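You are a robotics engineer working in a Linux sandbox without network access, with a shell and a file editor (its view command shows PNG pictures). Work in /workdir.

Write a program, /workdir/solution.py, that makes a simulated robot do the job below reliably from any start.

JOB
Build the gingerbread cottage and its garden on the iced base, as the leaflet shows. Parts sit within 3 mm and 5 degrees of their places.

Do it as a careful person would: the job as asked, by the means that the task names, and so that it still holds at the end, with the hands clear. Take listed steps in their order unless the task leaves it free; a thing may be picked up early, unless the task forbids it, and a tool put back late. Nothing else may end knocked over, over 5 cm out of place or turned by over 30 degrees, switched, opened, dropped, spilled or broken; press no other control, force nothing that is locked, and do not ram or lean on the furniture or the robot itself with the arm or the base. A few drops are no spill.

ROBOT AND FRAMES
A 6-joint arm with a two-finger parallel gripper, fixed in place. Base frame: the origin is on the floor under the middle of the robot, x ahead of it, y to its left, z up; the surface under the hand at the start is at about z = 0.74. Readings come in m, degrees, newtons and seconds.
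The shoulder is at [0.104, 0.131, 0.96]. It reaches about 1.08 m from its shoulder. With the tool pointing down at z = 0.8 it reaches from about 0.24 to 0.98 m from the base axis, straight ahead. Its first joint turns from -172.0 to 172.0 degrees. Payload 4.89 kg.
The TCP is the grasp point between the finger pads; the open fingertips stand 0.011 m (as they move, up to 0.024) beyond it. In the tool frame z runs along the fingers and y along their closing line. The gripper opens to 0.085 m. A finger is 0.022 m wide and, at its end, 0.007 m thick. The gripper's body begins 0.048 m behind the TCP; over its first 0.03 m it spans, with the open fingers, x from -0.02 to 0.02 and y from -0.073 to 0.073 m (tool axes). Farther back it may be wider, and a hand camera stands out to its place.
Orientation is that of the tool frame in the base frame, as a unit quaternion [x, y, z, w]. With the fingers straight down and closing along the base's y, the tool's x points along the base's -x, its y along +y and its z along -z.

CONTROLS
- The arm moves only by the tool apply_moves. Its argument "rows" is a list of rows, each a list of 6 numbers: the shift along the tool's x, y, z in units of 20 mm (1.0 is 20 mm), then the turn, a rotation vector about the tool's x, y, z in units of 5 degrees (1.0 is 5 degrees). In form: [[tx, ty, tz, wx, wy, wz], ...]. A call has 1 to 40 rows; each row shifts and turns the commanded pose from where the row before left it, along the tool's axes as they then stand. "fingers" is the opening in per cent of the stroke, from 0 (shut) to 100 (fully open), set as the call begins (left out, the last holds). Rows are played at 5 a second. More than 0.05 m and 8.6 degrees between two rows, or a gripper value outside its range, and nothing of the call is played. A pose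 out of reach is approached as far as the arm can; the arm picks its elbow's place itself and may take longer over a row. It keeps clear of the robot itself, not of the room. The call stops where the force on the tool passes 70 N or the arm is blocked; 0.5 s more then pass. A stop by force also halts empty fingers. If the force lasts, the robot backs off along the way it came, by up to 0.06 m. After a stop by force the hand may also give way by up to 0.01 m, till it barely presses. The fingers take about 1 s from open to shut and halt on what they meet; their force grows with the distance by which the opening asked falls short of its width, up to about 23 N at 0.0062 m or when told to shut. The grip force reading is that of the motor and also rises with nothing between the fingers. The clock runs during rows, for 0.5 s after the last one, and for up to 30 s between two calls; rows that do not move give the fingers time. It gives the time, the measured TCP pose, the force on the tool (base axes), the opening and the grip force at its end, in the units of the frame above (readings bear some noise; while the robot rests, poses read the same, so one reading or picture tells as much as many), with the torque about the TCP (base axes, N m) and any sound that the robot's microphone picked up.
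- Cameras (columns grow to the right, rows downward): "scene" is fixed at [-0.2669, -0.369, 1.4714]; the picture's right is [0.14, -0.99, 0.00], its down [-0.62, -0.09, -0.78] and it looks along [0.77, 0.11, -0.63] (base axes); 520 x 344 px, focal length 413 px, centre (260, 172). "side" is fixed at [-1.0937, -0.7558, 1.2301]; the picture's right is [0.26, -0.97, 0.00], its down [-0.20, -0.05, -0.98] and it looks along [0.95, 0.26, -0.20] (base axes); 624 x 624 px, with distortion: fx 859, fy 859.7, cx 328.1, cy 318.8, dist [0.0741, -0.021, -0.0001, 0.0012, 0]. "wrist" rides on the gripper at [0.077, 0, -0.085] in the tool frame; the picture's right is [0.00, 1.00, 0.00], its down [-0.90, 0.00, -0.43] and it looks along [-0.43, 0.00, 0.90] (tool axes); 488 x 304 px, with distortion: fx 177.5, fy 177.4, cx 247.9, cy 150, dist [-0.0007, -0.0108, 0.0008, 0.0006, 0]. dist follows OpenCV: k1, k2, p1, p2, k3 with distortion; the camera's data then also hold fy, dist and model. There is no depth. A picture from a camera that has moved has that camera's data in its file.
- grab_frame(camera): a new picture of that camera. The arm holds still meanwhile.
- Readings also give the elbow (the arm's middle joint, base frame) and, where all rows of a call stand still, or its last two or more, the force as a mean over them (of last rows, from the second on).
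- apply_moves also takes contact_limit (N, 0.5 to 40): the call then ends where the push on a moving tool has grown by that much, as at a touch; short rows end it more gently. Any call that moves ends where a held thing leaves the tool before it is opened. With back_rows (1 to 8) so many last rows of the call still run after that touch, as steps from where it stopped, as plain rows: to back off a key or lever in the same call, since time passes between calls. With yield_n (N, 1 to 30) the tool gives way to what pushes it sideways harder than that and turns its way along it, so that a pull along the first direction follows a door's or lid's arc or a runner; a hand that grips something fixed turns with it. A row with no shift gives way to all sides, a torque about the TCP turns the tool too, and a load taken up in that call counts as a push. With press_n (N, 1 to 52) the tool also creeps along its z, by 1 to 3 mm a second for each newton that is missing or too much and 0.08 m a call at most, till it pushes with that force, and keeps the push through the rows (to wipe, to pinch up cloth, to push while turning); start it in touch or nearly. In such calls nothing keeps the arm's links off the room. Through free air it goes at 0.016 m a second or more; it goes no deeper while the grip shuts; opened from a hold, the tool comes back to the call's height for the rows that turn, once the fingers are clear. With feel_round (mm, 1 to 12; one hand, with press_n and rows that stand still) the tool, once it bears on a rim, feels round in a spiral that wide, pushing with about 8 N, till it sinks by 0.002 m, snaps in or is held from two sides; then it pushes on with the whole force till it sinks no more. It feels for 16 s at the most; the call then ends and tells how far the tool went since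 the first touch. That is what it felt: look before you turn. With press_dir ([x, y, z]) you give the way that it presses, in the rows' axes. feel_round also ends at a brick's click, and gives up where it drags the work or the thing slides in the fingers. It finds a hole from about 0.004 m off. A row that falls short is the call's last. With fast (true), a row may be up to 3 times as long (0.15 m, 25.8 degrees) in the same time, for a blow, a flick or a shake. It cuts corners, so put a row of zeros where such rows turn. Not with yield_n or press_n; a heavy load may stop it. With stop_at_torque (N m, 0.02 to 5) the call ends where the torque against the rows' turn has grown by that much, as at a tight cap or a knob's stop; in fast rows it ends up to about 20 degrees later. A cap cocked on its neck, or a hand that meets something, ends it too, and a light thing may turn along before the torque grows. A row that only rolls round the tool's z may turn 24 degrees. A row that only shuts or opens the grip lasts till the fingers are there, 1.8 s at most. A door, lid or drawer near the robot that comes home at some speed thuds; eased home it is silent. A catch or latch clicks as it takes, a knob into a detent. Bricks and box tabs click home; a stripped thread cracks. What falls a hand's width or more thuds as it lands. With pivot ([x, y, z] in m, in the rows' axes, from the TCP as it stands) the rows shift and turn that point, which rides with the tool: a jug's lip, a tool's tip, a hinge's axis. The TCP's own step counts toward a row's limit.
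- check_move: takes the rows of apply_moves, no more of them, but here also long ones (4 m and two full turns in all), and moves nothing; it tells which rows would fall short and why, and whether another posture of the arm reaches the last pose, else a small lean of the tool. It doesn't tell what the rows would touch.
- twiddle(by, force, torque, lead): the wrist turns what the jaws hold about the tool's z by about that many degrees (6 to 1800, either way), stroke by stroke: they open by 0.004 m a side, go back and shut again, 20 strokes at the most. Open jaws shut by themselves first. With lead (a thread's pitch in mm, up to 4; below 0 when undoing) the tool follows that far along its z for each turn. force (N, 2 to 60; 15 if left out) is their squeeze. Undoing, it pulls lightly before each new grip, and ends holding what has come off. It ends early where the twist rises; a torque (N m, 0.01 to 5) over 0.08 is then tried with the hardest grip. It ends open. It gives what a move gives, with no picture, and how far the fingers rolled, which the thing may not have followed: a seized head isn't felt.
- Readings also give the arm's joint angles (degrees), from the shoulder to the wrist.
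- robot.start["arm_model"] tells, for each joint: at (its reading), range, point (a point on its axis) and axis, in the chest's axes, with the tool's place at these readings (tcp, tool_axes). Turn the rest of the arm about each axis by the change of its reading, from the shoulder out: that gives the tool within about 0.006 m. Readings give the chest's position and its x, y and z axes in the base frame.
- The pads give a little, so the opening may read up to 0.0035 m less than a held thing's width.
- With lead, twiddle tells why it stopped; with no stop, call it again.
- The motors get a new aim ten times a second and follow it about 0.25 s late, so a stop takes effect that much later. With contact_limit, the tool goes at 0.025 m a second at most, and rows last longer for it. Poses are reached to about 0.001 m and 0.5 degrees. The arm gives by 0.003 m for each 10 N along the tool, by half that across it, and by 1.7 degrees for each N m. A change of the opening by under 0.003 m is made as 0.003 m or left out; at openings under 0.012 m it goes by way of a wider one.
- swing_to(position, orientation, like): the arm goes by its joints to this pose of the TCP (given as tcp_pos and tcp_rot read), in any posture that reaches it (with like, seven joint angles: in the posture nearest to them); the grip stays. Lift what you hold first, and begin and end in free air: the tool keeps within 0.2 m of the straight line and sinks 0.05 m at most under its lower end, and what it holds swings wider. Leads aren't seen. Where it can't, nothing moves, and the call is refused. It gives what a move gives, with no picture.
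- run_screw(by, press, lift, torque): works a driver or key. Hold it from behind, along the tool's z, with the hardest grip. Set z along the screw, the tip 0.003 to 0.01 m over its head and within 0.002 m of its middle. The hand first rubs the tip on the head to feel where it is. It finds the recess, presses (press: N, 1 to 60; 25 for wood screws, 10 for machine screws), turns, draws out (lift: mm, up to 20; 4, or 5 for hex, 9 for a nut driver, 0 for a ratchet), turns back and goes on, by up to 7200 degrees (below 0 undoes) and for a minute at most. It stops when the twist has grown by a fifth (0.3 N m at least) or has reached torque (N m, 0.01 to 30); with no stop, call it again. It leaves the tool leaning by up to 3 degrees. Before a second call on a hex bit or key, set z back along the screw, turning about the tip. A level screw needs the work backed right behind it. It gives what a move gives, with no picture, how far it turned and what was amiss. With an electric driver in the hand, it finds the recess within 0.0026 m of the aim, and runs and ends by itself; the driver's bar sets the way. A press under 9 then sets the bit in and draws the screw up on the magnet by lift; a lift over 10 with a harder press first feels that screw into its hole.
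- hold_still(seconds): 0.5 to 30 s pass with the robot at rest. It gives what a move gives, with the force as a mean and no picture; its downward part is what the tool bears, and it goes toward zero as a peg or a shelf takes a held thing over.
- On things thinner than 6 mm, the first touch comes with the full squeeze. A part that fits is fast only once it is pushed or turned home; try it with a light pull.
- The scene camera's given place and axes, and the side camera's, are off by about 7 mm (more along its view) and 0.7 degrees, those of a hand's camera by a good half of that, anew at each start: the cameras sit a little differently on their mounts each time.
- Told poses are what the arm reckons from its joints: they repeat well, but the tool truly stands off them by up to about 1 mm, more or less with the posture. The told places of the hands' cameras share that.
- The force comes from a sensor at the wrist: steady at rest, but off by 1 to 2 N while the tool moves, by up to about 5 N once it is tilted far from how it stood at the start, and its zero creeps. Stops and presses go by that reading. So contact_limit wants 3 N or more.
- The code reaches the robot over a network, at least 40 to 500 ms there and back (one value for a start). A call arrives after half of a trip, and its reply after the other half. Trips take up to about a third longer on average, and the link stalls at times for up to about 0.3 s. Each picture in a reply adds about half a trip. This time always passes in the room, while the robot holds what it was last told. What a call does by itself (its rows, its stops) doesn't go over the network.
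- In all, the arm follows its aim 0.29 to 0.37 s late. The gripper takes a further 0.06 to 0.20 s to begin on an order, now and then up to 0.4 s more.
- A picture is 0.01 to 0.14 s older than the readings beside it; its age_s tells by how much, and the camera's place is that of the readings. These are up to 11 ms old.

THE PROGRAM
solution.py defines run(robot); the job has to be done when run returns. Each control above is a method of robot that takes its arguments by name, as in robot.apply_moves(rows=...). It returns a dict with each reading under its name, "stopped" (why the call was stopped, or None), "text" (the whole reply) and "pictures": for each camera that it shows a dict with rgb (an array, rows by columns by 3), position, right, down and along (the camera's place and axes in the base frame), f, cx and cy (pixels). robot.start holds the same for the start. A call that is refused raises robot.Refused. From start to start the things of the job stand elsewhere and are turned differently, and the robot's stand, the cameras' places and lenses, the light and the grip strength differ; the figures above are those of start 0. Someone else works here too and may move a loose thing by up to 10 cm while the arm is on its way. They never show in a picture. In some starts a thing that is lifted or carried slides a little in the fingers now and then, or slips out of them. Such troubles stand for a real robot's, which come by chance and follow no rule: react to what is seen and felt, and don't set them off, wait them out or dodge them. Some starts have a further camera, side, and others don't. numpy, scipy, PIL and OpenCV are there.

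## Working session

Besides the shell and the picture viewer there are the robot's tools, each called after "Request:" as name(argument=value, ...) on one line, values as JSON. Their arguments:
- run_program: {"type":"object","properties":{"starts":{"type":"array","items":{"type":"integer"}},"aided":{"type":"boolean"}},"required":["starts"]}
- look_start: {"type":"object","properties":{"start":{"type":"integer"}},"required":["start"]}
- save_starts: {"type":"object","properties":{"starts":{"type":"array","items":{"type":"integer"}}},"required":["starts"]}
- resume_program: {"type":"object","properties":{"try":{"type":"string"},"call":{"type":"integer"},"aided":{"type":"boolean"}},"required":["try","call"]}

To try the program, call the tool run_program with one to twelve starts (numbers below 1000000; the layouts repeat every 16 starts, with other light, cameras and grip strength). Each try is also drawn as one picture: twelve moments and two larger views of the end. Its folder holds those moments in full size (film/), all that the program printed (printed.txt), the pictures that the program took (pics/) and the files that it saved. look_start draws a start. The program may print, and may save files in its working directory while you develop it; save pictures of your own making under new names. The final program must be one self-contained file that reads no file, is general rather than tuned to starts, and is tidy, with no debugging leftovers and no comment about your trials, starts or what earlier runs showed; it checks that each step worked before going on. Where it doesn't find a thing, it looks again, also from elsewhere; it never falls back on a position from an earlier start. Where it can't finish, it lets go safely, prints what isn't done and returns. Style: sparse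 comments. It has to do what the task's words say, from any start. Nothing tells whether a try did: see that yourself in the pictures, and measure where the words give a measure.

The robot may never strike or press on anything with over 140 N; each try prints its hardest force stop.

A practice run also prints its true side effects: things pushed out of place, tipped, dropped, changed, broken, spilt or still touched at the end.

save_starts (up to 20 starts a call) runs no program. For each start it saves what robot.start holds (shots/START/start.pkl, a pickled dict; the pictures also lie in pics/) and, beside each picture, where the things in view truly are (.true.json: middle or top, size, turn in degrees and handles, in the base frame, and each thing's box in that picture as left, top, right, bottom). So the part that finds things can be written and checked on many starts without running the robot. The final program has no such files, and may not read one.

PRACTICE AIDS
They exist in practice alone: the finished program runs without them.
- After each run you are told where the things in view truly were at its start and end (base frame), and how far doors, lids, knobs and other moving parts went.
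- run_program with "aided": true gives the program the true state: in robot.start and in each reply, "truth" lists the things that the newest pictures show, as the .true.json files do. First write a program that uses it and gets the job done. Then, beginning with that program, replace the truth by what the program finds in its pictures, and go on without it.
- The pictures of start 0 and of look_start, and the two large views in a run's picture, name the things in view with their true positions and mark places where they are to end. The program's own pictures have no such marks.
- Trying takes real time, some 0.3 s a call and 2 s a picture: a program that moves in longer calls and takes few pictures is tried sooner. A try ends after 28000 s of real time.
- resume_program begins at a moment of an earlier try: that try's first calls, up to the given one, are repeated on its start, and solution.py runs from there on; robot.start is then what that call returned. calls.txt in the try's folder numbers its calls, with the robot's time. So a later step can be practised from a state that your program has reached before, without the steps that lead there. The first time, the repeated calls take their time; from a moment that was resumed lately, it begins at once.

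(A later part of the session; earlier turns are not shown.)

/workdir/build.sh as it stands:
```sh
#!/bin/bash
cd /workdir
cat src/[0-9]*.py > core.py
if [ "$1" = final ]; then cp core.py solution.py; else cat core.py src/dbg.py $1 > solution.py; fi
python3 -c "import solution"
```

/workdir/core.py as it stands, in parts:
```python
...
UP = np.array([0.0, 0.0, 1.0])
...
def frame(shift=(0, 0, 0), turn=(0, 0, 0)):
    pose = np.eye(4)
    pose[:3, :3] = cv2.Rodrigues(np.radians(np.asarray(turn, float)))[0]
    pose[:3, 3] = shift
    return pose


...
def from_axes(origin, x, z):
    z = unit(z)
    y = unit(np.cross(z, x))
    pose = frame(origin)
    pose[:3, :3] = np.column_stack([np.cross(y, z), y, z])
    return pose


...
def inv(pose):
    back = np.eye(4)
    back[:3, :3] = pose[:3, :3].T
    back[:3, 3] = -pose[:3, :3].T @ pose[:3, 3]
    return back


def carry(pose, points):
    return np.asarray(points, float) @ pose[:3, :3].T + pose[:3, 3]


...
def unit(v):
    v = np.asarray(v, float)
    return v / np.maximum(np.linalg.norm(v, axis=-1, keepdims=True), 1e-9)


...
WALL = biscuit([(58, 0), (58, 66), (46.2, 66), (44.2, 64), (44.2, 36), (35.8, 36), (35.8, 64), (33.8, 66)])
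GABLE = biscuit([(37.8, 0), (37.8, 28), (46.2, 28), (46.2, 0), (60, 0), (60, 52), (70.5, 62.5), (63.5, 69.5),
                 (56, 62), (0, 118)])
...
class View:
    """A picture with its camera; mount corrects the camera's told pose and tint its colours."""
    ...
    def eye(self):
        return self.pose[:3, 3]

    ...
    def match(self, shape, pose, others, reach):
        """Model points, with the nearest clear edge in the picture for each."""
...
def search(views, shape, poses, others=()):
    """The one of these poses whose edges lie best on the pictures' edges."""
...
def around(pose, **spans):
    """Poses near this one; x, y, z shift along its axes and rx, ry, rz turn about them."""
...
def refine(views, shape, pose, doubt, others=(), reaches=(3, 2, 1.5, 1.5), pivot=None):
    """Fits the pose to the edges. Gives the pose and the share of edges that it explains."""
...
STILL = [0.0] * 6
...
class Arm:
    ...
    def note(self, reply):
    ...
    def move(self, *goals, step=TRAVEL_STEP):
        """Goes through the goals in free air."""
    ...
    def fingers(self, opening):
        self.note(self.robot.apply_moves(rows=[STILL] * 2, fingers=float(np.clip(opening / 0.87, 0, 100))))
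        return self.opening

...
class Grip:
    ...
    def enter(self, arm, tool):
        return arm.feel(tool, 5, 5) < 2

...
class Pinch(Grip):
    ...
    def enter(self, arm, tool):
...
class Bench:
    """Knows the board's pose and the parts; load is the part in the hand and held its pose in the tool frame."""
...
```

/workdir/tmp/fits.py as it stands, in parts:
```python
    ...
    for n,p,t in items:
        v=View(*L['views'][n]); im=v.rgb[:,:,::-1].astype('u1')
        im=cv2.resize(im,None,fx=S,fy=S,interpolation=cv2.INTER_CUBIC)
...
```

```bash
cd /workdir && python3 - <<'E'
import glob,re
for r in sorted(glob.glob('runs/*')):
    try: t=open(r+'/printed.txt').read()
    except: continue
    g=re.findall(r'grasped w ([\d.]+) g ([\d.]+)',t)
    if g: print(r[5:],' '.join('%s/%s'%x for x in g))
E
for s in 0 4 7; do python3 - <<E
import pickle
L=pickle.load(open('/workdir/runs/033_start$s/log.pkl','rb'))
print($s,[(round(c['gripper_width']*1000,1),c['gripper_force']) for c in L['calls'] if c['gripper_force']>3][:70])
E
done
```

```text
020_start7 6.9/19.2 6.9/19.7 6.3/19.1 6.3/19.9 18.3/10.6 18.3/9.7 11.7/9.2 6.9/2.1 6.9/3.0 28.5/7.7 27.9/8.2 27.9/8.5 27.9/8.4 28.5/8.1 28.5/9.2 27.9/7.3 28.5/7.8
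023_start7 28.5/8.2 28.5/10.0 27.6/6.7 28.5/9.8 27.6/8.7
024_start7 27.6/8.5
025_start7 27.6/8.3
026_start7 27.6/8.6
029_start0 6.8/19.8 6.8/19.7 6.5/20.1 6.5/19.7 18.4/9.8
029_start1 6.7/9.7 6.7/30.6 6.7/8.1 6.4/30.1 18.3/9.8 18.3/9.5
029_start2 6.7/9.3 6.7/25.1 6.4/26.9 6.4/26.3
029_start4 6.8/11.5 6.8/36.8 5.6/37.1 5.6/36.1 18.0/15.5 18.4/12.9
029_start5 6.5/38.0
029_start6 6.6/6.8 6.6/17.2 6.6/5.3
030_start0 6.8/20.3 6.8/20.3 6.5/19.4 6.5/19.8 18.1/9.1 18.4/11.3 12.0/9.7 7.2/2.8 7.2/2.4 28.3/8.1 27.9/9.0 27.6/8.2
030_start1 6.7/30.7 6.7/8.4 6.4/30.6 6.7/8.4 18.3/10.9 18.3/10.0 11.9/7.4 7.2/2.1 7.2/3.6 28.4/8.5
030_start4 6.8/12.2 6.8/36.8 5.6/36.8 5.6/36.6 18.0/14.8 18.0/12.7 12.1/9.5 6.8/3.6 7.2/4.2 28.4/11.3 27.5/6.9
030_start7 6.9/20.1 6.9/18.9 6.3/19.1 6.3/19.7 18.3/11.0 18.9/10.5 12.0/8.6 6.9/1.8 6.9/2.6 28.5/8.3
031_start1 6.7/30.8 6.7/29.6 6.7/8.4 6.7/10.6 6.7/9.9 9.9/9.4 9.3/20.1 6.4/30.6 18.3/9.9 18.3/9.6 18.3/10.0 18.3/9.7 11.9/6.4
031_start10 6.8/28.0 6.8/25.9 6.8/26.8 6.5/25.5 6.1/28.9 6.5/25.9 6.1/28.1 18.0/14.8 18.0/14.0 18.0/14.1 11.9/14.1 11.9/13.9 6.8/3.4 6.8/2.6 7.2/3.5 7.2/2.2 27.7/11.4
031_start3 6.8/11.2 6.8/12.2 6.8/37.2 6.8/37.8 6.0/36.2 6.4/11.5 6.0/36.4 8.8/22.4 9.2/24.2 6.4/11.0 18.4/14.0 18.4/15.1 18.4/15.0 18.4/12.9 11.6/10.6 12.0/10.6 6.8/3.4
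031_start7 6.9/20.5 6.9/20.2 6.9/18.9 64.5/9.1 13.5/8.4
031_start8 6.8/34.0 13.6/13.9 6.8/34.7 6.8/33.3 5.9/34.6 5.9/36.7 6.4/33.9 9.2/11.0 9.2/22.2 9.2/19.8 9.7/21.0 13.2/13.6 9.2/20.3
031_start9 6.8/23.8 13.6/7.1 6.8/6.2 6.8/7.2 13.6/6.9 13.6/6.5 6.8/5.6 6.8/7.1 9.5/15.4 9.9/9.9 8.8/4.2 9.5/8.9 9.5/8.2
033_start0 6.5/19.4 9.7/13.9 9.7/11.6 10.1/13.1 6.5/19.0 9.7/14.5 9.7/16.2 6.5/20.2 9.7/14.3 9.7/16.0 9.7/14.9 6.5/20.1
033_start4 6.8/12.6 9.2/25.5
033_start7 6.3/20.6 9.9/14.9 6.3/19.3 9.9/16.6 9.6/15.7 6.3/19.5 9.6/13.0 9.6/14.8 9.6/15.0 12.9/23.0 9.6/13.6 6.3/20.8
0 [(6.5, 19.4), (6.5, 20.1), (6.5, 20.2), (6.5, 20.0), (9.7, 13.9), (9.7, 14.9), (9.7, 14.2), (9.7, 14.4), (9.7, 14.4), (9.7, 11.6), (9.1, 11.3), (9.1, 11.3), (9.1, 11.4), (9.1, 11.0), (8.7, 11.0), (10.1, 13.1), (10.1, 12.8), (10.1, 13.2), (10.1, 13.0), (10.1, 13.4), (6.5, 19.0), (6.5, 19.0), (6.5, 18.7), (6.5, 18.9), (9.7, 14.5), (9.7, 14.2), (9.7, 14.2), (9.7, 14.1), (9.7, 13.8), (9.7, 16.2), (9.7, 15.8), (9.7, 14.9), (9.7, 15.8), (9.7, 15.8), (9.7, 15.5), (6.5, 20.2), (6.5, 20.0), (6.5, 20.0), (6.5, 19.9), (9.7, 14.3), (9.7, 14.7), (9.7, 14.3), (9.7, 14.8), (9.7, 14.7), (9.7, 16.0), (9.1, 14.9), (9.7, 14.9), (9.1, 14.6), (9.1, 14.7), (9.1, 14.1), (9.1, 14.1), (9.1, 14.3), (6.5, 20.1), (6.5, 20.8), (6.5, 20.0), (6.5, 19.7), (6.5, 20.2)]
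4 [(6.8, 12.6), (6.8, 12.4), (6.8, 12.5), (6.8, 12.8), (9.2, 25.5), (9.2, 24.7), (9.2, 24.9), (9.2, 24.8), (9.2, 25.2)]
7 [(6.3, 20.6), (6.3, 20.5), (6.3, 20.2), (6.3, 20.4), (9.9, 14.9), (9.6, 14.3), (9.6, 14.1), (9.6, 14.6), (9.6, 14.4), (6.3, 19.3), (6.3, 19.6), (6.3, 19.5), (6.3, 19.4), (9.9, 16.6), (9.9, 15.3), (9.9, 16.5), (9.9, 16.3), (9.6, 15.9), (9.6, 15.7), (9.6, 15.9), (9.6, 15.8), (9.6, 15.8), (9.6, 15.5), (6.3, 19.5), (6.3, 19.4), (6.3, 19.1), (6.3, 19.6), (9.6, 13.0), (9.3, 12.8), (9.3, 12.4), (9.3, 11.9), (9.3, 12.3), (9.6, 14.8), (9.6, 15.2), (9.3, 15.5), (9.3, 15.4), (9.3, 15.2), (9.6, 15.7), (9.6, 15.0), (9.6, 14.8), (9.3, 13.9), (9.6, 14.5), (9.6, 14.8), (12.9, 23.0), (12.9, 23.2), (12.9, 22.6), (12.9, 22.8), (12.9, 22.9), (9.6, 13.6), (9.3, 13.2), (9.3, 13.3), (9.3, 13.5), (9.3, 13.3), (9.3, 13.1), (6.3, 20.8), (6.3, 20.8), (6.3, 20.2), (6.3, 20.7), (6.3, 20.6)]
```

```bash
cd /workdir && cat > tmp/dent2.py <<'E'
import sys,pickle,re; sys.path.insert(0,'/workdir')
from core import *
import core
for r in ['031_start1','031_start3','031_start8','031_start9','033_start7']:
    L=pickle.load(open('/workdir/runs/%s/log.pkl'%r,'rb'))
    lines=open('/workdir/runs/%s/printed.txt'%r).read().split('\n')
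    pinch=None; last=None
    for l in lines:
        if l.startswith('  grip '): 
            pinch='Pinch' in l
            if pinch and last is not None or (last is not None and 'seen' in globals() and seen):
                f=L['fits'][last]; views=[View(*L['views'][n]) for n in f[0]]; shape=getattr(core,f[1])
                out=[]
                for line in ((1,0,1),(1,0,-1),(1,0,0)):
                    line=np.r_[unit(line),0]
                    form=frame(shape.middle)@(np.eye(4)-0.06*np.outer(line,line))@frame(-shape.middle)
                    out.append(round(refine(views,shape,f[3]@form,(3,)*6,reaches=(4,3,2,1.5,1.5),pivot=f[3]@frame(shape.middle))[1],2))
                print(r,f[1],'plain %.2f'%refine(views,shape,f[3],(3,)*6)[1],'squashed',out)
                seen=False
        m=re.match(r'  fit#(\d+) (GABLE|WALL) v\[(.*?)\] ([\d.]+)',l)
        if m and ',' in m.group(3) and float(m.group(4))>0.45: last=int(m.group(1))
        m=re.match(r'  grasped w ([\d.]+) g ([\d.]+)',l)
        if m and pinch: print('   PINCH',m.groups()); seen=True
E
python3 tmp/dent2.py
```

```text
031_start1 GABLE plain 0.82 squashed [0.48, 0.61, 0.49]
   PINCH ('9.9', '9.4')
031_start1 GABLE plain 0.84 squashed [0.69, 0.59, 0.57]
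   PINCH ('9.3', '20.1')
031_start1 GABLE plain 0.81 squashed [0.65, 0.7, 0.66]
031_start3 GABLE plain 0.79 squashed [0.58, 0.55, 0.41]
   PINCH ('8.8', '22.4')
031_start3 GABLE plain 0.76 squashed [0.54, 0.58, 0.5]
   PINCH ('9.2', '24.2')
031_start3 GABLE plain 0.77 squashed [0.64, 0.64, 0.56]
031_start8 WALL plain 0.54 squashed [0.49, 0.45, 0.41]
   PINCH ('13.6', '13.9')
031_start8 WALL plain 0.74 squashed [0.66, 0.66, 0.57]
031_start8 GABLE plain 0.73 squashed [0.58, 0.54, 0.43]
   PINCH ('9.2', '11.0')
031_start8 GABLE plain 0.80 squashed [0.53, 0.55, 0.49]
   PINCH ('9.2', '22.2')
031_start8 GABLE plain 0.82 squashed [0.65, 0.58, 0.43]
   PINCH ('9.2', '19.8')
031_start8 GABLE plain 0.70 squashed [0.57, 0.53, 0.51]
   PINCH ('9.7', '21.0')
031_start8 GABLE plain 0.80 squashed [0.56, 0.59, 0.57]
031_start8 GABLE plain 0.77 squashed [0.49, 0.68, 0.48]
031_start8 GABLE plain 0.78 squashed [0.46, 0.67, 0.51]
   PINCH ('13.2', '13.6')
031_start8 GABLE plain 0.86 squashed [0.55, 0.51, 0.42]
   PINCH ('9.2', '20.3')
031_start9 WALL plain 0.56 squashed [0.52, 0.49, 0.41]
   PINCH ('13.6', '7.1')
031_start9 WALL plain 0.86 squashed [0.67, 0.65, 0.69]
031_start9 WALL plain 0.65 squashed [0.47, 0.5, 0.46]
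   PINCH ('13.6', '6.9')
031_start9 WALL plain 0.53 squashed [0.56, 0.55, 0.59]
031_start9 WALL plain 0.61 squashed [0.49, 0.52, 0.53]
   PINCH ('13.6', '6.5')
031_start9 WALL plain 0.79 squashed [0.67, 0.62, 0.64]
031_start9 GABLE plain 0.81 squashed [0.52, 0.57, 0.5]
031_start9 GABLE plain 0.83 squashed [0.59, 0.56, 0.48]
   PINCH ('9.5', '15.4')
031_start9 GABLE plain 0.85 squashed [0.55, 0.6, 0.44]
   PINCH ('9.9', '9.9')
031_start9 GABLE plain 0.83 squashed [0.61, 0.56, 0.52]
   PINCH ('8.8', '4.2')
031_start9 GABLE plain 0.83 squashed [0.62, 0.55, 0.52]
   PINCH ('9.5', '8.9')
031_start9 GABLE plain 0.81 squashed [0.56, 0.61, 0.47]
   PINCH ('9.5', '8.2')
033_start7 GABLE plain 0.82 squashed [0.52, 0.67, 0.61]
   PINCH ('9.9', '14.9')
033_start7 GABLE plain 0.75 squashed [0.57, 0.62, 0.61]
033_start7 GABLE plain 0.64 squashed [0.65, 0.51, 0.61]
   PINCH ('9.9', '16.6')
033_start7 GABLE plain 0.76 squashed [0.52, 0.54, 0.47]
   PINCH ('9.6', '15.7')
033_start7 GABLE plain 0.78 squashed [0.65, 0.66, 0.61]
033_start7 GABLE plain 0.79 squashed [0.56, 0.67, 0.51]
   PINCH ('9.6', '13.0')
033_start7 GABLE plain 0.84 squashed [0.6, 0.64, 0.5]
   PINCH ('9.6', '14.8')
033_start7 GABLE plain 0.76 squashed [0.48, 0.46, 0.46]
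   PINCH ('9.6', '15.0')
033_start7 GABLE plain 0.77 squashed [0.6, 0.62, 0.48]
   PINCH ('12.9', '23.0')
033_start7 GABLE plain 0.79 squashed [0.6, 0.56, 0.46]
   PINCH ('9.6', '13.6')
033_start7 GABLE plain 0.65 squashed [0.51, 0.59, 0.57]
```

```bash
cd /workdir && cat > tmp/sq.py <<'E'

def _series(self, part, grip):
    arm, tool = self.arm, part.pose @ grip.pose
    if not isinstance(grip, Pinch): return _g0(self, part, grip)
    arm.move(tool @ frame(0.85 * grip.lead))
    print('entered', grip.enter(arm, tool), grip.width)
    for short in (0.5, 1, 1.5, 2, 2.5, 3):
        out = []
        for wide in (14, 7, 4, 7):
            arm.fingers(grip.width + wide)
            arm.fingers(grip.width - short); a = (round(arm.opening, 1), arm.squeeze)
            arm.note(arm.robot.apply_moves(rows=[STILL] * 3))
            out.append((a, arm.squeeze))
        print('short', short, out)
    for steps in ((-2, 1.2, 4.5), (-1, 2.2, 5.4), (0, 3.2, 6.4), (0.5, 3.7), (0.5, 1.5, 2.5, 3.5), (0.5, 1.5, 2.5, 3.5)):
        arm.fingers(grip.width + 7); out = []
        for short in steps:
            arm.fingers(grip.width - short); out.append((short, round(arm.opening, 1), arm.squeeze))
            if arm.squeeze > 18: break
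        print('steps', out)
    arm.fingers(grip.width + 7)
    raise KeyError
_g0 = Bench.grasp
Bench.grasp = _series
E
cat tmp/topple.py tmp/sq.py > tmp/both.py; ./build.sh tmp/both.py
```

```text
(no output)
```

Request:
run_program(starts=[4,7], aided=true)

```text
start 4: the program ran to its end; ended at 287 s after 167 calls; force stops 0; side effects: none; picture: runs/034_start4/film.png
truly, at the start (base frame, m): gingerbread wall middle [0.739, -0.032, 0.783], turned -135.0 degrees; gingerbread wall middle [0.788, -0.081, 0.783], turned -135.0 degrees; door gable middle [0.841, -0.134, 0.809], turned -135.0 degrees; window gable middle [0.887, -0.181, 0.809], turned -135.0 degrees; gingerbread roof middle [0.364, -0.421, 0.763], turned -45.0 degrees; gingerbread roof middle [0.435, -0.492, 0.763], turned -45.0 degrees; striped candy stick middle [0.318, -0.537, 0.77], turned -135.0 degrees; notched tree biscuit middle [0.513, -0.548, 0.791], turned -135.0 degrees; pointed tree biscuit middle [0.442, -0.619, 0.802], turned -135.0 degrees; orange lollipop middle [0.827, -0.078, 0.76], turned -46.0 degrees; iced cottage base middle [0.597, -0.315, 0.759], turned -135.0 degrees; grey biscuit board middle [0.597, -0.315, 0.755], turned -135.0 degrees
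truly, at the end (base frame, m): gingerbread wall middle [0.739, -0.032, 0.783], turned -135.0 degrees; gingerbread wall middle [0.788, -0.081, 0.783], turned -135.0 degrees; door gable middle [0.746, -0.263, 0.767], turned 128.0 degrees; window gable middle [0.887, -0.181, 0.809], turned -135.0 degrees; gingerbread roof middle [0.364, -0.421, 0.763], turned -45.0 degrees; gingerbread roof middle [0.435, -0.492, 0.763], turned -45.0 degrees; striped candy stick middle [0.318, -0.537, 0.77], turned -135.0 degrees; notched tree biscuit middle [0.513, -0.548, 0.791], turned -135.0 degrees; pointed tree biscuit middle [0.442, -0.619, 0.802], turned -135.0 degrees; orange lollipop middle [0.827, -0.078, 0.76], turned -47.0 degrees; grey biscuit board middle [0.597, -0.315, 0.755], turned -135.0 degrees; iced cottage base middle [0.597, -0.315, 0.759], turned -135.0 degrees; cottage leaflet middle [0.949, -0.441, 0.873], turned -116.0 degrees
                                                                                                                                                                                                                                                                                                                                                                                                                                                                                                                                                                                                                                                                                                                                                                                                                                                                                                                                                                                                                                                                                                                                                                                                                                                                                                                                                                                                                                                                                                       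                                                                                                                                                                                                                                                                                                                                                                                                                                                                                                                                                                                                                                                                                                                                                                                                                                                                                                        
END t=286 cpu 18 views 32 not done: ['right wall', 'left wall', 'window gable', 'door gable', 'left roof', 'right roof', 'candy stick', 'notched tree', 'pointed tree', 'lollipop']

start 7: the program ran to its end; ended at 327 s after 197 calls; force stops 0; side effects: none; picture: runs/034_start7/film.png
truly, at the start (base frame, m): gingerbread wall middle [0.633, 0.003, 0.783], turned -135.0 degrees; gingerbread wall middle [0.682, -0.046, 0.783], turned -135.0 degrees; door gable middle [0.732, -0.096, 0.809], turned -135.0 degrees; window gable middle [0.781, -0.145, 0.809], turned -135.0 degrees; gingerbread roof middle [0.258, -0.385, 0.763], turned -45.0 degrees; gingerbread roof middle [0.329, -0.456, 0.763], turned -45.0 degrees; striped candy stick middle [0.212, -0.502, 0.77], turned -135.0 degrees; notched tree biscuit middle [0.406, -0.513, 0.791], turned -135.0 degrees; pointed tree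 biscuit middle [0.336, -0.583, 0.802], turned -135.0 degrees; orange lollipop middle [0.739, -0.249, 0.756], turned -112.0 degrees; iced cottage base middle [0.491, -0.279, 0.759], turned -135.0 degrees; grey biscuit board middle [0.491, -0.279, 0.755], turned -135.0 degrees; cottage leaflet middle [0.865, -0.396, 0.873], turned -147.0 degrees
truly, at the end (base frame, m): gingerbread wall middle [0.633, 0.003, 0.783], turned -135.0 degrees; gingerbread wall middle [0.682, -0.046, 0.783], turned -135.0 degrees; door gable middle [0.599, -0.181, 0.767], turned 137.0 degrees; window gable middle [0.781, -0.145, 0.809], turned -135.0 degrees; gingerbread roof middle [0.258, -0.385, 0.763], turned -45.0 degrees; gingerbread roof middle [0.329, -0.456, 0.763], turned -45.0 degrees; striped candy stick middle [0.212, -0.502, 0.77], turned -135.0 degrees; notched tree biscuit middle [0.406, -0.513, 0.791], turned -135.0 degrees; pointed tree biscuit middle [0.336, -0.583, 0.802], turned -135.0 degrees; orange lollipop middle [0.738, -0.252, 0.756], turned -114.0 degrees; grey biscuit board middle [0.491, -0.279, 0.755], turned -135.0 degrees; iced cottage base middle [0.491, -0.279, 0.759], turned -135.0 degrees; cottage leaflet middle [0.865, -0.396, 0.873], turned -147.0 degrees
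                                                                                                                                                                                                                                                                                                                                                                                                                                                                                                                                                                                                                                                                                                                                                                                                                                                                                                                                                                                                                                                                                                                                                                                                                                                                                                                                                                                                                                                                                                                                                                                                                                                                                                                                                                                                                                                                                                                                                                                                                                                                                                                                                                                                                                                                                                                                                                                                               
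END t=327 cpu 25 views 45 not done: ['right wall', 'left wall', 'window gable', 'door gable', 'left roof', 'right roof', 'candy stick', 'notched tree', 'pointed tree', 'lollipop']
```

```bash
cd /workdir && grep -h -E '^(entered|short|steps|Trouble)|grasped' runs/034*/printed.txt
```

```text
  grasped w 6.8 g 12.3 held [-0.3, -0.7, 101.9] [-179.8, -0.2, 0.0]
entered True 9.9
short 0.5 [((10.4, 4.1), 5.0), ((14.0, 1.2), 3.7), ((10.1, 2.1), 1.4), ((10.1, 0.7), 1.0)]
short 1 [((10.1, 5.8), 5.4), ((9.2, 41.5), 4.5), ((9.5, 2.3), 2.7), ((9.5, 2.0), 1.9)]
short 1.5 [((9.2, 21.6), 21.3), ((9.2, 21.4), 21.1), ((9.2, 21.1), 21.6), ((9.2, 21.9), 21.1)]
short 2 [((9.2, 20.9), 21.3), ((9.2, 21.5), 21.2), ((9.5, 9.4), 8.6), ((9.5, 5.1), 4.6)]
short 2.5 [((9.2, 9.4), 10.1), ((9.2, 22.1), 22.0), ((9.2, 8.7), 8.8), ((9.2, 22.4), 21.9)]
short 3 [((9.2, 24.4), 24.4), ((9.2, 24.5), 24.5), ((9.2, 10.2), 10.0), ((9.2, 23.0), 23.0)]
steps [(-2, 11.2, 0.1), (1.2, 9.5, 3.0), (4.5, 9.2, 22.4)]
steps [(-1, 10.4, 0.1), (2.2, 9.2, 21.6)]
steps [(0, 10.4, 0.0), (3.2, 9.2, 24.2)]
steps [(0.5, 9.5, 3.8), (3.7, 9.2, 22.7)]
steps [(0.5, 9.5, 3.3), (1.5, 9.5, 6.3), (2.5, 9.2, 11.4), (3.5, 9.2, 11.9)]
steps [(0.5, 9.5, 0.6), (1.5, 9.2, 19.9)]
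  grasped w 6.3 g 20.0 held [-0.0, -0.4, 102.3] [180.0, 0.1, -0.0]
entered True 9.9
short 0.5 [((9.9, 2.3), 2.2), ((9.9, 0.6), 1.0), ((9.9, 0.3), 0.1), ((9.9, 3.3), 3.4)]
short 1 [((16.5, 0.3), 13.6), ((10.8, 0.3), 13.7), ((9.3, 22.5), 4.1), ((9.9, 3.3), 2.7)]
short 1.5 [((9.6, 4.8), 4.9), ((9.6, 11.5), 11.6), ((9.6, 3.9), 3.2), ((9.6, 4.6), 4.5)]
short 2 [((9.6, 12.3), 12.7), ((9.6, 12.3), 11.6), ((9.6, 12.5), 12.2), ((9.6, 12.3), 12.0)]
short 2.5 [((9.6, 11.8), 10.9), ((9.6, 11.8), 12.2), ((9.6, 12.0), 12.5), ((9.6, 12.1), 12.3)]
short 3 [((9.6, 12.9), 13.0), ((9.6, 13.1), 12.6), ((9.6, 11.9), 13.3), ((9.6, 12.2), 12.6)]
steps [(-2, 12.0, 0.1), (1.2, 9.9, 3.2), (4.5, 9.6, 13.6)]
steps [(-1, 11.1, 0.1), (2.2, 9.6, 11.7), (5.4, 9.6, 15.9)]
steps [(0, 9.9, 0.2), (3.2, 9.6, 11.5), (6.4, 9.6, 11.0)]
steps [(0.5, 9.9, 2.9), (3.7, 9.6, 12.4)]
steps [(0.5, 9.9, 3.4), (1.5, 9.6, 12.5), (2.5, 9.6, 12.2), (3.5, 9.6, 12.5)]
steps [(0.5, 9.9, 3.0), (1.5, 9.6, 12.8), (2.5, 9.6, 12.4), (3.5, 9.6, 12.5)]
```

```bash
cd /workdir && for s in 0 7; do echo "## $s"; grep -E '  T v|grasped|^FOUND|rest at|feel left.*stop|grip P' runs/033_start$s/printed.txt | cut -c1-130 | grep -A5 -B3 'rest at \[-180.0, .*120.0\]'; done
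```

```text
## 0
  feel left 3.06 [ 2.3 -0.2 -2.1] stop [-1.5  0.4  4.5] w 23.9 g 0.2
  grasped w 9.7 g 11.6 held [54.1, 1.2, 88.4] [-98.2, -69.2, 0.3]
  T v48 true-est [ -1.9   2.  -12.7] tilt 81
  rest at [-180.0, 0.0, 0.0] [0.0, 0.0, 120.0]
  T v49 true-est [24.5  9.1 -5. ] tilt 19
  feel left 4.87 [-0.2  4.3 -2.3] stop [-5.3  0.9  2.4] w 8.7 g 11.0
  T v50 true-est [2.1 1.3 3.1] tilt 2
FOUND door gable [-222.6  -20.4   40.1] tilt 51 TRUE [-219.7  -21.2   42.2] 48
  grip Pinch w 9.9 [75.0, 20.7, 74.0] [-96.8, -116.4, 67.8] tilt 43
  grasped w 10.1 g 13.1 held [30.5, -0.4, 102.2] [96.8, 116.7, -68.0]
  T v61 true-est [ 3.   0.5 -5.7] tilt 47
  rest at [-180.0, 0.0, 0.0] [-0.0, -0.0, -120.0]
  T v62 true-est [ 0.1 -3.8  0.1] tilt 1
  feel left 5.92 [-1.2 -5.  -3. ] stop [-3.   2.   4.1] w 10.1 g 13.4
  T v63 true-est [ 2.1 -1.5  2.3] tilt 1
FOUND door gable [-178.2    2.6   58.7] tilt 0 TRUE [-177.2   -0.2   59.2] 0
  grasped w 6.5 g 19.0 held [0.1, 0.0, 101.8] [0.2, -179.9, 0.2]
--
  feel left 2.82 [ 2.4 -0.  -1.5] stop [-1.6  1.3  5. ] w 22.8 g 0.1
  grasped w 9.7 g 16.2 held [41.0, 0.3, 97.0] [-99.4, -76.5, -8.7]
  T v88 true-est [-0.6 -0.2 -0.5] tilt 89
  rest at [-180.0, 0.0, 0.0] [0.0, 0.0, 120.0]
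  T v89 true-est [-0.7 -1.4 -6.2] tilt 7
  feel left 5.08 [-2.   3.7 -2.8] stop [-4.4  1.4  4.3] w 9.7 g 15.5
  T v90 true-est [-1.5 -4.9  2.6] tilt 2
FOUND door gable [-180.4   -1.6   58.7] tilt 0 TRUE [-180.8   -3.7   59.2] 0
  grasped w 6.5 g 20.2 held [-0.0, -0.1, 102.2] [-0.1, -179.9, -0.1]
--
  feel left 1.67 [ 1.   0.4 -1.5] stop [-5.4  1.4 -1.7] w 23.9 g 0.2
  grasped w 9.7 g 14.9 held [42.9, -0.3, 96.7] [93.6, 122.0, -79.0]
  T v131 true-est [ -2.9   2.5 -12. ] tilt 80
  rest at [-180.0, 0.0, 0.0] [-0.0, -0.0, -120.0]
  T v132 true-est [-4.3 -1.7 -2.4] tilt 8
  feel left 4.97 [-0.9 -4.3 -2.4] stop [-3.5  1.7  4.7] w 9.1 g 14.3
  T v133 true-est [ 2.3 -2.9  3.2] tilt 1
FOUND door gable [-178.     0.6   58.6] tilt 0 TRUE [-177.2   -1.6   59.2] 0
  grasped w 6.5 g 20.1 held [0.2, 0.1, 101.4] [179.8, 0.4, -0.0]
## 7
  feel left -0.04 [-0.  -0.1  0. ] stop [-0.1 -0.3  0.8] w 23.1 g 0.2
  grasped w 9.9 g 14.9 held [29.7, 0.3, 102.6] [-100.5, -83.7, -18.0]
  T v39 true-est [-1.4 -1.9 -3.4] tilt 74
  rest at [-180.0, 0.0, 0.0] [0.0, 0.0, 120.0]
  T v40 true-est [-0.5 -2.6 -0.5] tilt 2
  feel left 4.57 [-1.1  3.8 -2.3] stop [-1.   1.4  1. ] w 9.6 g 14.4
  T v41 true-est [-0.3 -0.1  3.9] tilt 2
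FOUND door gable [-180.9    2.1   58.6] tilt 0 TRUE [-180.9    1.2   59.6] 0
  grasped w 6.3 g 19.3 held [0.4, -0.2, 102.0] [0.2, -179.9, -0.2]
--
  grip Pinch w 9.9 [-73.4, 23.4, 72.4] [99.6, 76.6, 8.7] tilt 55
  grasped w 9.6 g 15.7 held [43.2, 1.0, 96.1] [-99.6, -76.5, -8.7]
  T v66 true-est [-0.4 -2.   0.7] tilt 89
  rest at [-180.0, 0.0, 0.0] [0.0, 0.0, 120.0]
  T v67 true-est [ 5.6  1.5 -2.6] tilt 6
  feel left 2.30 [-0.7  1.2 -2. ] stop [-1.   1.5  1.1] w 9.6 g 15.5
  T v68 true-est [-3.  -4.3  6.2] tilt 2
FOUND door gable [-184.6   -4.    58.7] tilt 0 TRUE [-184.4   -5.2   59.6] 0
  grasped w 6.3 g 19.5 held [0.5, -0.5, 101.8] [-180.0, 0.0, 0.4]
--
  feel left 1.54 [ 0.6  0.3 -1.8] stop [ 0.3 -1.   0.2] w 23.7 g 0.0
  grasped w 9.6 g 13.0 held [42.5, -1.2, 96.1] [93.8, 122.0, -78.9]
  T v94 true-est [ -3.2   1.6 -11.6] tilt 68
  rest at [-180.0, 60.0, 0.0] [-0.0, -0.0, -120.0]
  T v95 true-est [-11.5  -0.9  -4. ] tilt 14
  feel left 20.66 [ -1.8 -18.  -10. ] stop [-0.1  2.4  2. ] w 9.3 g 12.3
  T v96 true-est [ 1.6 -1.8  1.6] tilt 0
FOUND door gable [-130.8   27.8   20.2] tilt 79 TRUE [-129.2   27.2   20.6] 79
  grip Pinch w 9.9 [75.0, 20.7, 74.0] [-96.8, -116.4, 67.8] tilt 53
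  grasped w 9.6 g 14.8 held [29.3, -0.9, 102.4] [97.1, 116.2, -68.0]
  T v105 true-est [-1.9  2.6 -4.8] tilt 76
  rest at [-180.0, 60.0, 0.0] [-0.0, -0.0, -120.0]
  T v106 true-est [ 2.8 -3.8 -1.3] tilt 4
  feel left 4.38 [-1.5 -3.3 -2.5] stop [-0.7  2.5  1.3] w 9.6 g 15.7
  T v107 true-est [ 4.2 -3.7  4.2] tilt 2
FOUND door gable [-216.4   83.4   41.5] tilt 48 TRUE [-215.4   82.5   41.6] 49
  grip Pinch w 9.9 [-73.4, 23.4, 72.4] [99.6, 76.6, 8.7] tilt 36
  grasped w 9.6 g 15.0 held [43.3, -0.2, 95.3] [-99.4, -76.5, -8.8]
  T v126 true-est [ 3.3 -2.5 -5. ] tilt 48
  rest at [-180.0, 60.0, 0.0] [-0.0, -0.0, -120.0]
  T v127 true-est [-0.   0.7 -1.7] tilt 5
  feel left 4.61 [-2.3  3.5 -2.1] stop [ 0.2 -1.2 -1.1] w 9.6 g 14.8
  T v128 true-est [ 3.3 -2.   3.5] tilt 2
FOUND door gable [-229.1   68.2   16.2] tilt 81 TRUE [-228.1   67.    16.6] 81
  grip Pinch w 13.8 [54.5, 24.9, 7.0] [69.3, -69.3, 69.3] tilt 10
--
  feel left 1.60 [ 1.3 -0.1 -0.9] stop [-0.1  2.4  2.2] w 23.1 g 0.1
  grasped w 9.6 g 13.6 held [41.9, 1.1, 96.6] [-100.0, -76.4, -8.7]
  T v163 true-est [ -1.7   2.7 -11.2] tilt 82
  rest at [-180.0, 0.0, 0.0] [0.0, 0.0, 120.0]
  T v164 true-est [20.6  7.5 -3.4] tilt 18
  feel left 4.11 [ 0.1  3.  -2.9] stop [-0.4  1.1 -0.6] w 9.3 g 13.1
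  T v165 true-est [0.5 0.8 4.3] tilt 1
FOUND door gable [-179.6    2.4   57.5] tilt 1 TRUE [-179.4    1.2   59.6] 0
  grasped w 6.3 g 20.8 held [0.6, 0.1, 102.2] [180.0, 0.3, 0.0]
```

```bash
cd /workdir && python3 - <<'E'
import sys,pickle; sys.path.insert(0,'/workdir')
from core import *
for r,ns in (('033_start0',(50,63,90,133)),('033_start7',(41,68,96,107,128,165))):
    L=pickle.load(open('/workdir/runs/%s/log.pkl'%r,'rb')); b=L['fits'][-1][6]
    for n in ns:
        o=[]
        for m in (n-1,n,n+1):
            t=[t for t in L['truth'][m] if t['name']=='door gable'][0]
            o.append('%s t%d y%d'%(np.round(carry(inv(b),np.array(t['centre'])*1000),1),t['tilt'],t['yaw']))
        print(r,n,' | '.join(o))
print(t)
E
S=2 python3 tmp/fits.py 033:7 v41 v68 v96 v107 v128 v165
```

```text
033_start0 50 [-155.3    8.9   79.2] t19 y-38 | [-177.9    1.9   59.2] t2 y-16 | [-219.7  -21.2   42.2] t48 y-15
033_start0 63 [-179.4   -3.7   84.2] t1 y-74 | [-177.9   -0.9   59.2] t1 y-75 | [-177.2   -0.2   59.2] t0 y-75
033_start0 90 [-180.1   -1.6   78.2] t7 y-17 | [-180.8   -5.1   59.2] t2 y-15 | [-180.8   -3.7   59.2] t0 y-15
033_start0 133 [-184.3   -1.6   81.2] t8 y-66 | [-177.9   -2.3   59.2] t1 y-74 | [-177.2   -1.6   59.2] t0 y-74
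033_start7 41 [-180.9   -3.1   83.6] t2 y163 | [-180.1    0.5   59.6] t2 y165 | [-180.9    1.2   59.6] t0 y165
033_start7 68 [-174.5    0.4   81.6] t6 y-22 | [-183.    -5.2   59.6] t2 y-17 | [-184.4   -5.2   59.6] t0 y-17
033_start7 96 [-191.4   59.9   79.6] t14 y120 | [-178.6   58.4   72.6] t0 y106 | [-129.2   27.2   20.6] t79 y108
033_start7 107 [-177.2   55.6   82.6] t4 y-74 | [-176.5   56.3   59.6] t2 y-75 | [-215.4   82.5   41.6] t49 y-79
033_start7 128 [-180.    61.3   81.6] t5 y-80 | [-177.2   58.4   59.6] t2 y-75 | [-228.1   67.    16.6] t81 y-68
033_start7 165 [-159.6    8.2   80.6] t18 y144 | [-178.7    0.5   59.6] t1 y164 | [-179.4    1.2   59.6] t0 y164
{'name': 'door gable', 'centre': [0.62, -0.153, 0.809], 'size': [0.141, 0.007, 0.118], 'yaw': 164.0, 'tilt': 0, 'foot_top_z': [0.75, 0.868]}
```

View /workdir/tmp/a.png

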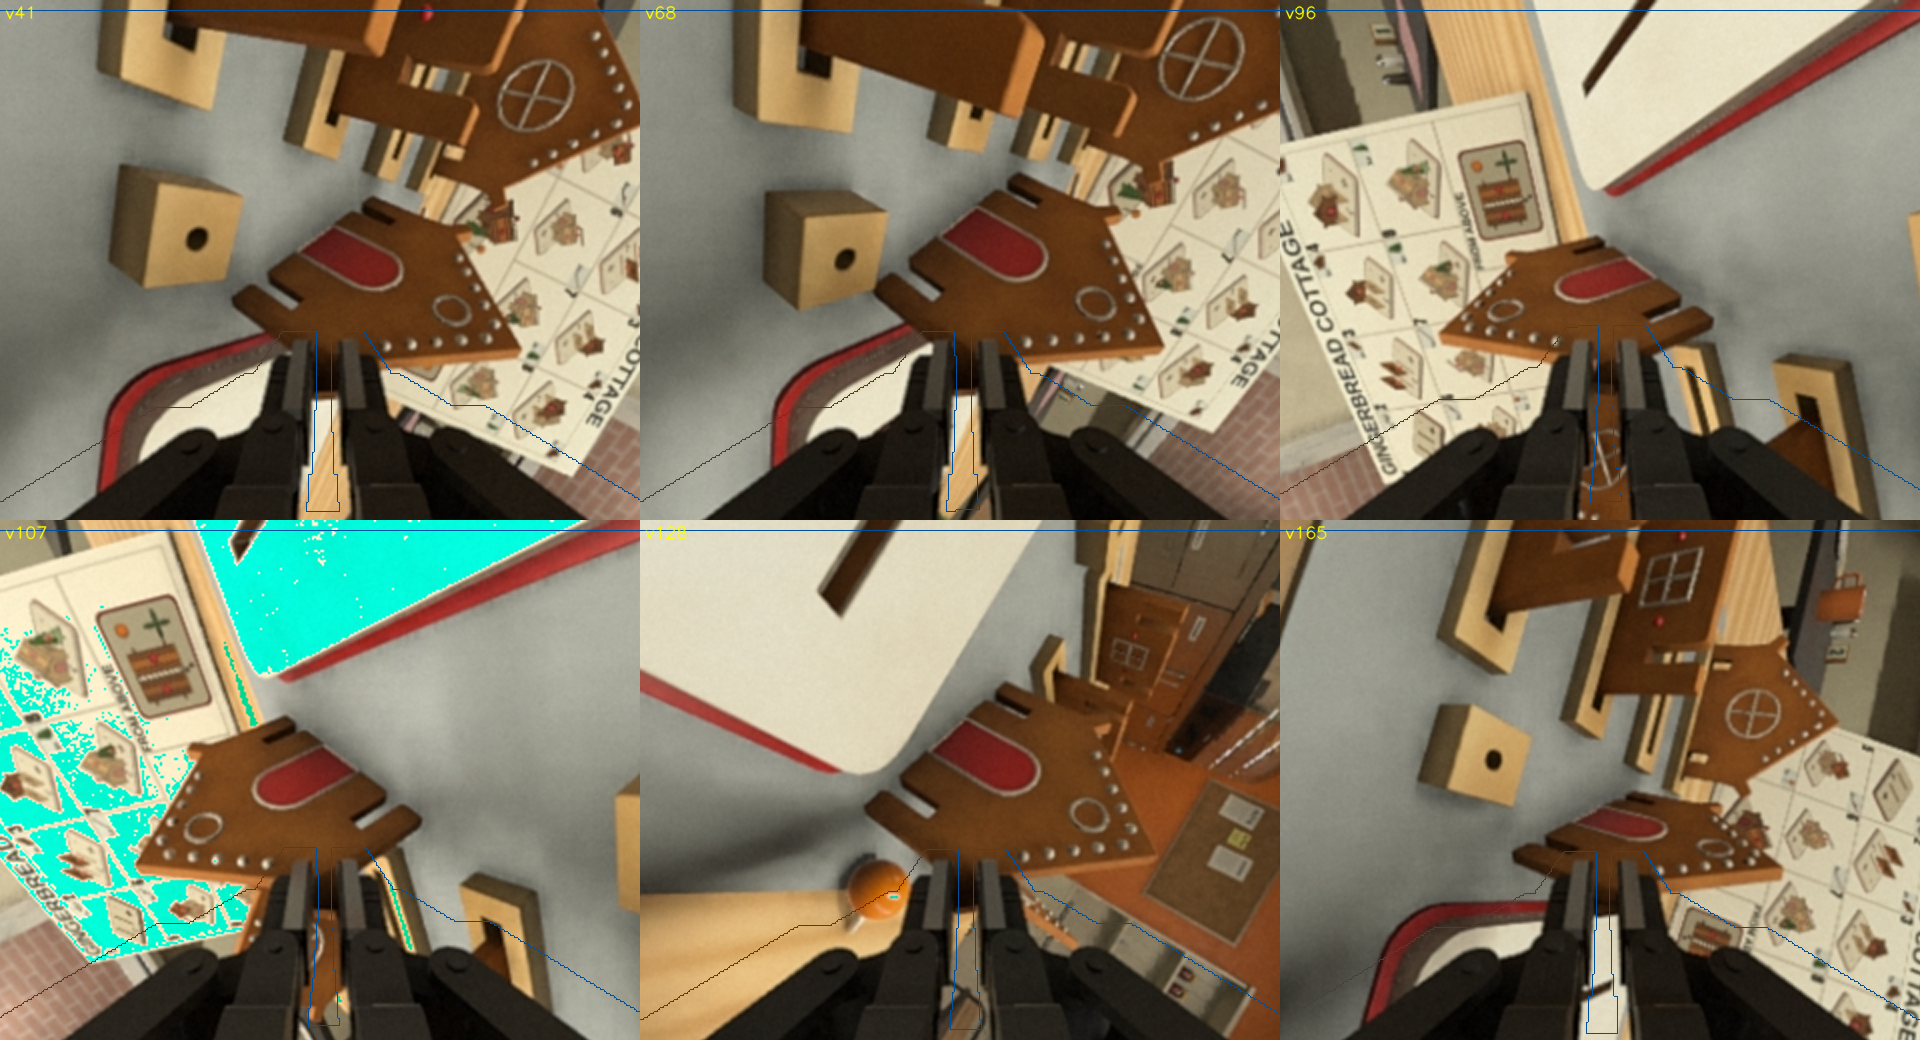

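```bash
cd /workdir && sed -i "s/im=v.rgb\[:,:,::-1\].astype('u1')/im=v.rgb[:,:,::-1].clip(0,255).astype('u1')/" tmp/fits.py && cat > tmp/foot.py <<'E'
import sys,pickle; sys.path.insert(0,'/workdir')
from core import *
import core
for r,ns in (('033_start0',(50,63,90,133)),('033_start7',(41,68,107,128,165)),('033_start4',(32,))):
    L=pickle.load(open('/workdir/runs/%s/log.pkl'%r,'rb')); b=L['fits'][-1][6]
    for n in ns:
        view=View(*L['views'][n]); name,held,sh=L['held'][n]; shape=getattr(core,sh)
        t,t1=[[t for t in L['truth'][m] if t['name']=='door gable'][0] for m in (n,n+1)]
        now=view.tool@held
        foot=from_axes((*now[:2,3],b[2,3]),now[:3,0],UP)
        line=np.r_[(inv(foot)@view.tool)[:3,1],0]
        out=[]
        for k in (0.03,0.045,0.06,0.075):
            form=frame(shape.middle)@(np.eye(4)-k*np.outer(line,line))@frame(-shape.middle)
            p=search([view],shape,around(foot,x=(6,1.5),y=(9,1.5),rx=(8,1),rz=(6,1.5))@form)
            p,s=refine([view],shape,p,(3,3,0.5,4,0.3,4),reaches=(3,2,1.5,1.5),pivot=foot)
            p=p@np.linalg.inv(form)
            out.append('%.2f:%5.1f e%4.1f'%(s,np.degrees(np.arcsin(-foot[:3,1]@p[:3,2])),carry(inv(p),np.array(t['centre'])*1000-b[:3,:3]@(1,-1,0))[1]))
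        d=(np.array(t['centre'])-t1['centre'])*1000@-foot[:3,1]
        print(r[-6:],n,' | '.join(out),'|| true',t['tilt'],'by shift %.1f'%d)
E
python3 tmp/foot.py
```

```text
start0 50 0.73:  1.1 e 0.7 | 0.74:  0.9 e 0.1 | 0.72:  1.2 e 0.1 | 0.72:  1.1 e-0.9 || true 2 by shift 47.8
start0 63 0.59:  1.1 e 1.9 | 0.71:  1.1 e 1.3 | 0.72:  0.9 e 0.3 | 0.67:  0.7 e-0.3 || true 1 by shift 0.3
start0 90 0.54:  3.9 e 3.8 | 0.61:  0.8 e 3.2 | 0.61: -0.7 e 1.3 | 0.66: -1.1 e 2.1 || true 2 by shift -0.7
start0 133 0.64:  0.7 e 1.1 | 0.67:  0.7 e 0.4 | 0.64:  0.6 e-0.3 | 0.71:  0.2 e-1.3 || true 1 by shift 0.3
start7 41 0.62:  0.6 e 0.6 | 0.60:  0.4 e-0.3 | 0.64:  0.4 e-0.9 | 0.64:  0.1 e-2.0 || true 2 by shift 0.3
start7 68 0.56:  5.4 e 5.0 | 0.61:  1.0 e-0.1 | 0.56:  2.2 e 2.1 | 0.53:  2.6 e 0.6 || true 2 by shift 1.2
start7 107 0.65:  3.3 e 3.6 | 0.62: -0.4 e 0.1 | 0.67: -0.7 e-1.1 | 0.66: -0.9 e-1.6 || true 2 by shift -46.8
start7 128 0.55:  0.3 e 1.0 | 0.57: -0.1 e-0.8 | 0.63: -0.4 e-1.9 | 0.63: -1.0 e-3.5 || true 2 by shift -48.4
start7 165 0.68:  0.2 e 0.7 | 0.70:  0.2 e 0.1 | 0.69:  0.1 e-0.5 | 0.70: -0.2 e-0.6 || true 1 by shift 0.3
start4 32 0.38:  5.1 e16.3 | 0.38:  6.8 e16.4 | 0.44:  4.3 e14.0 | 0.46:  3.3 e13.1 || true 7 by shift 34.5
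```

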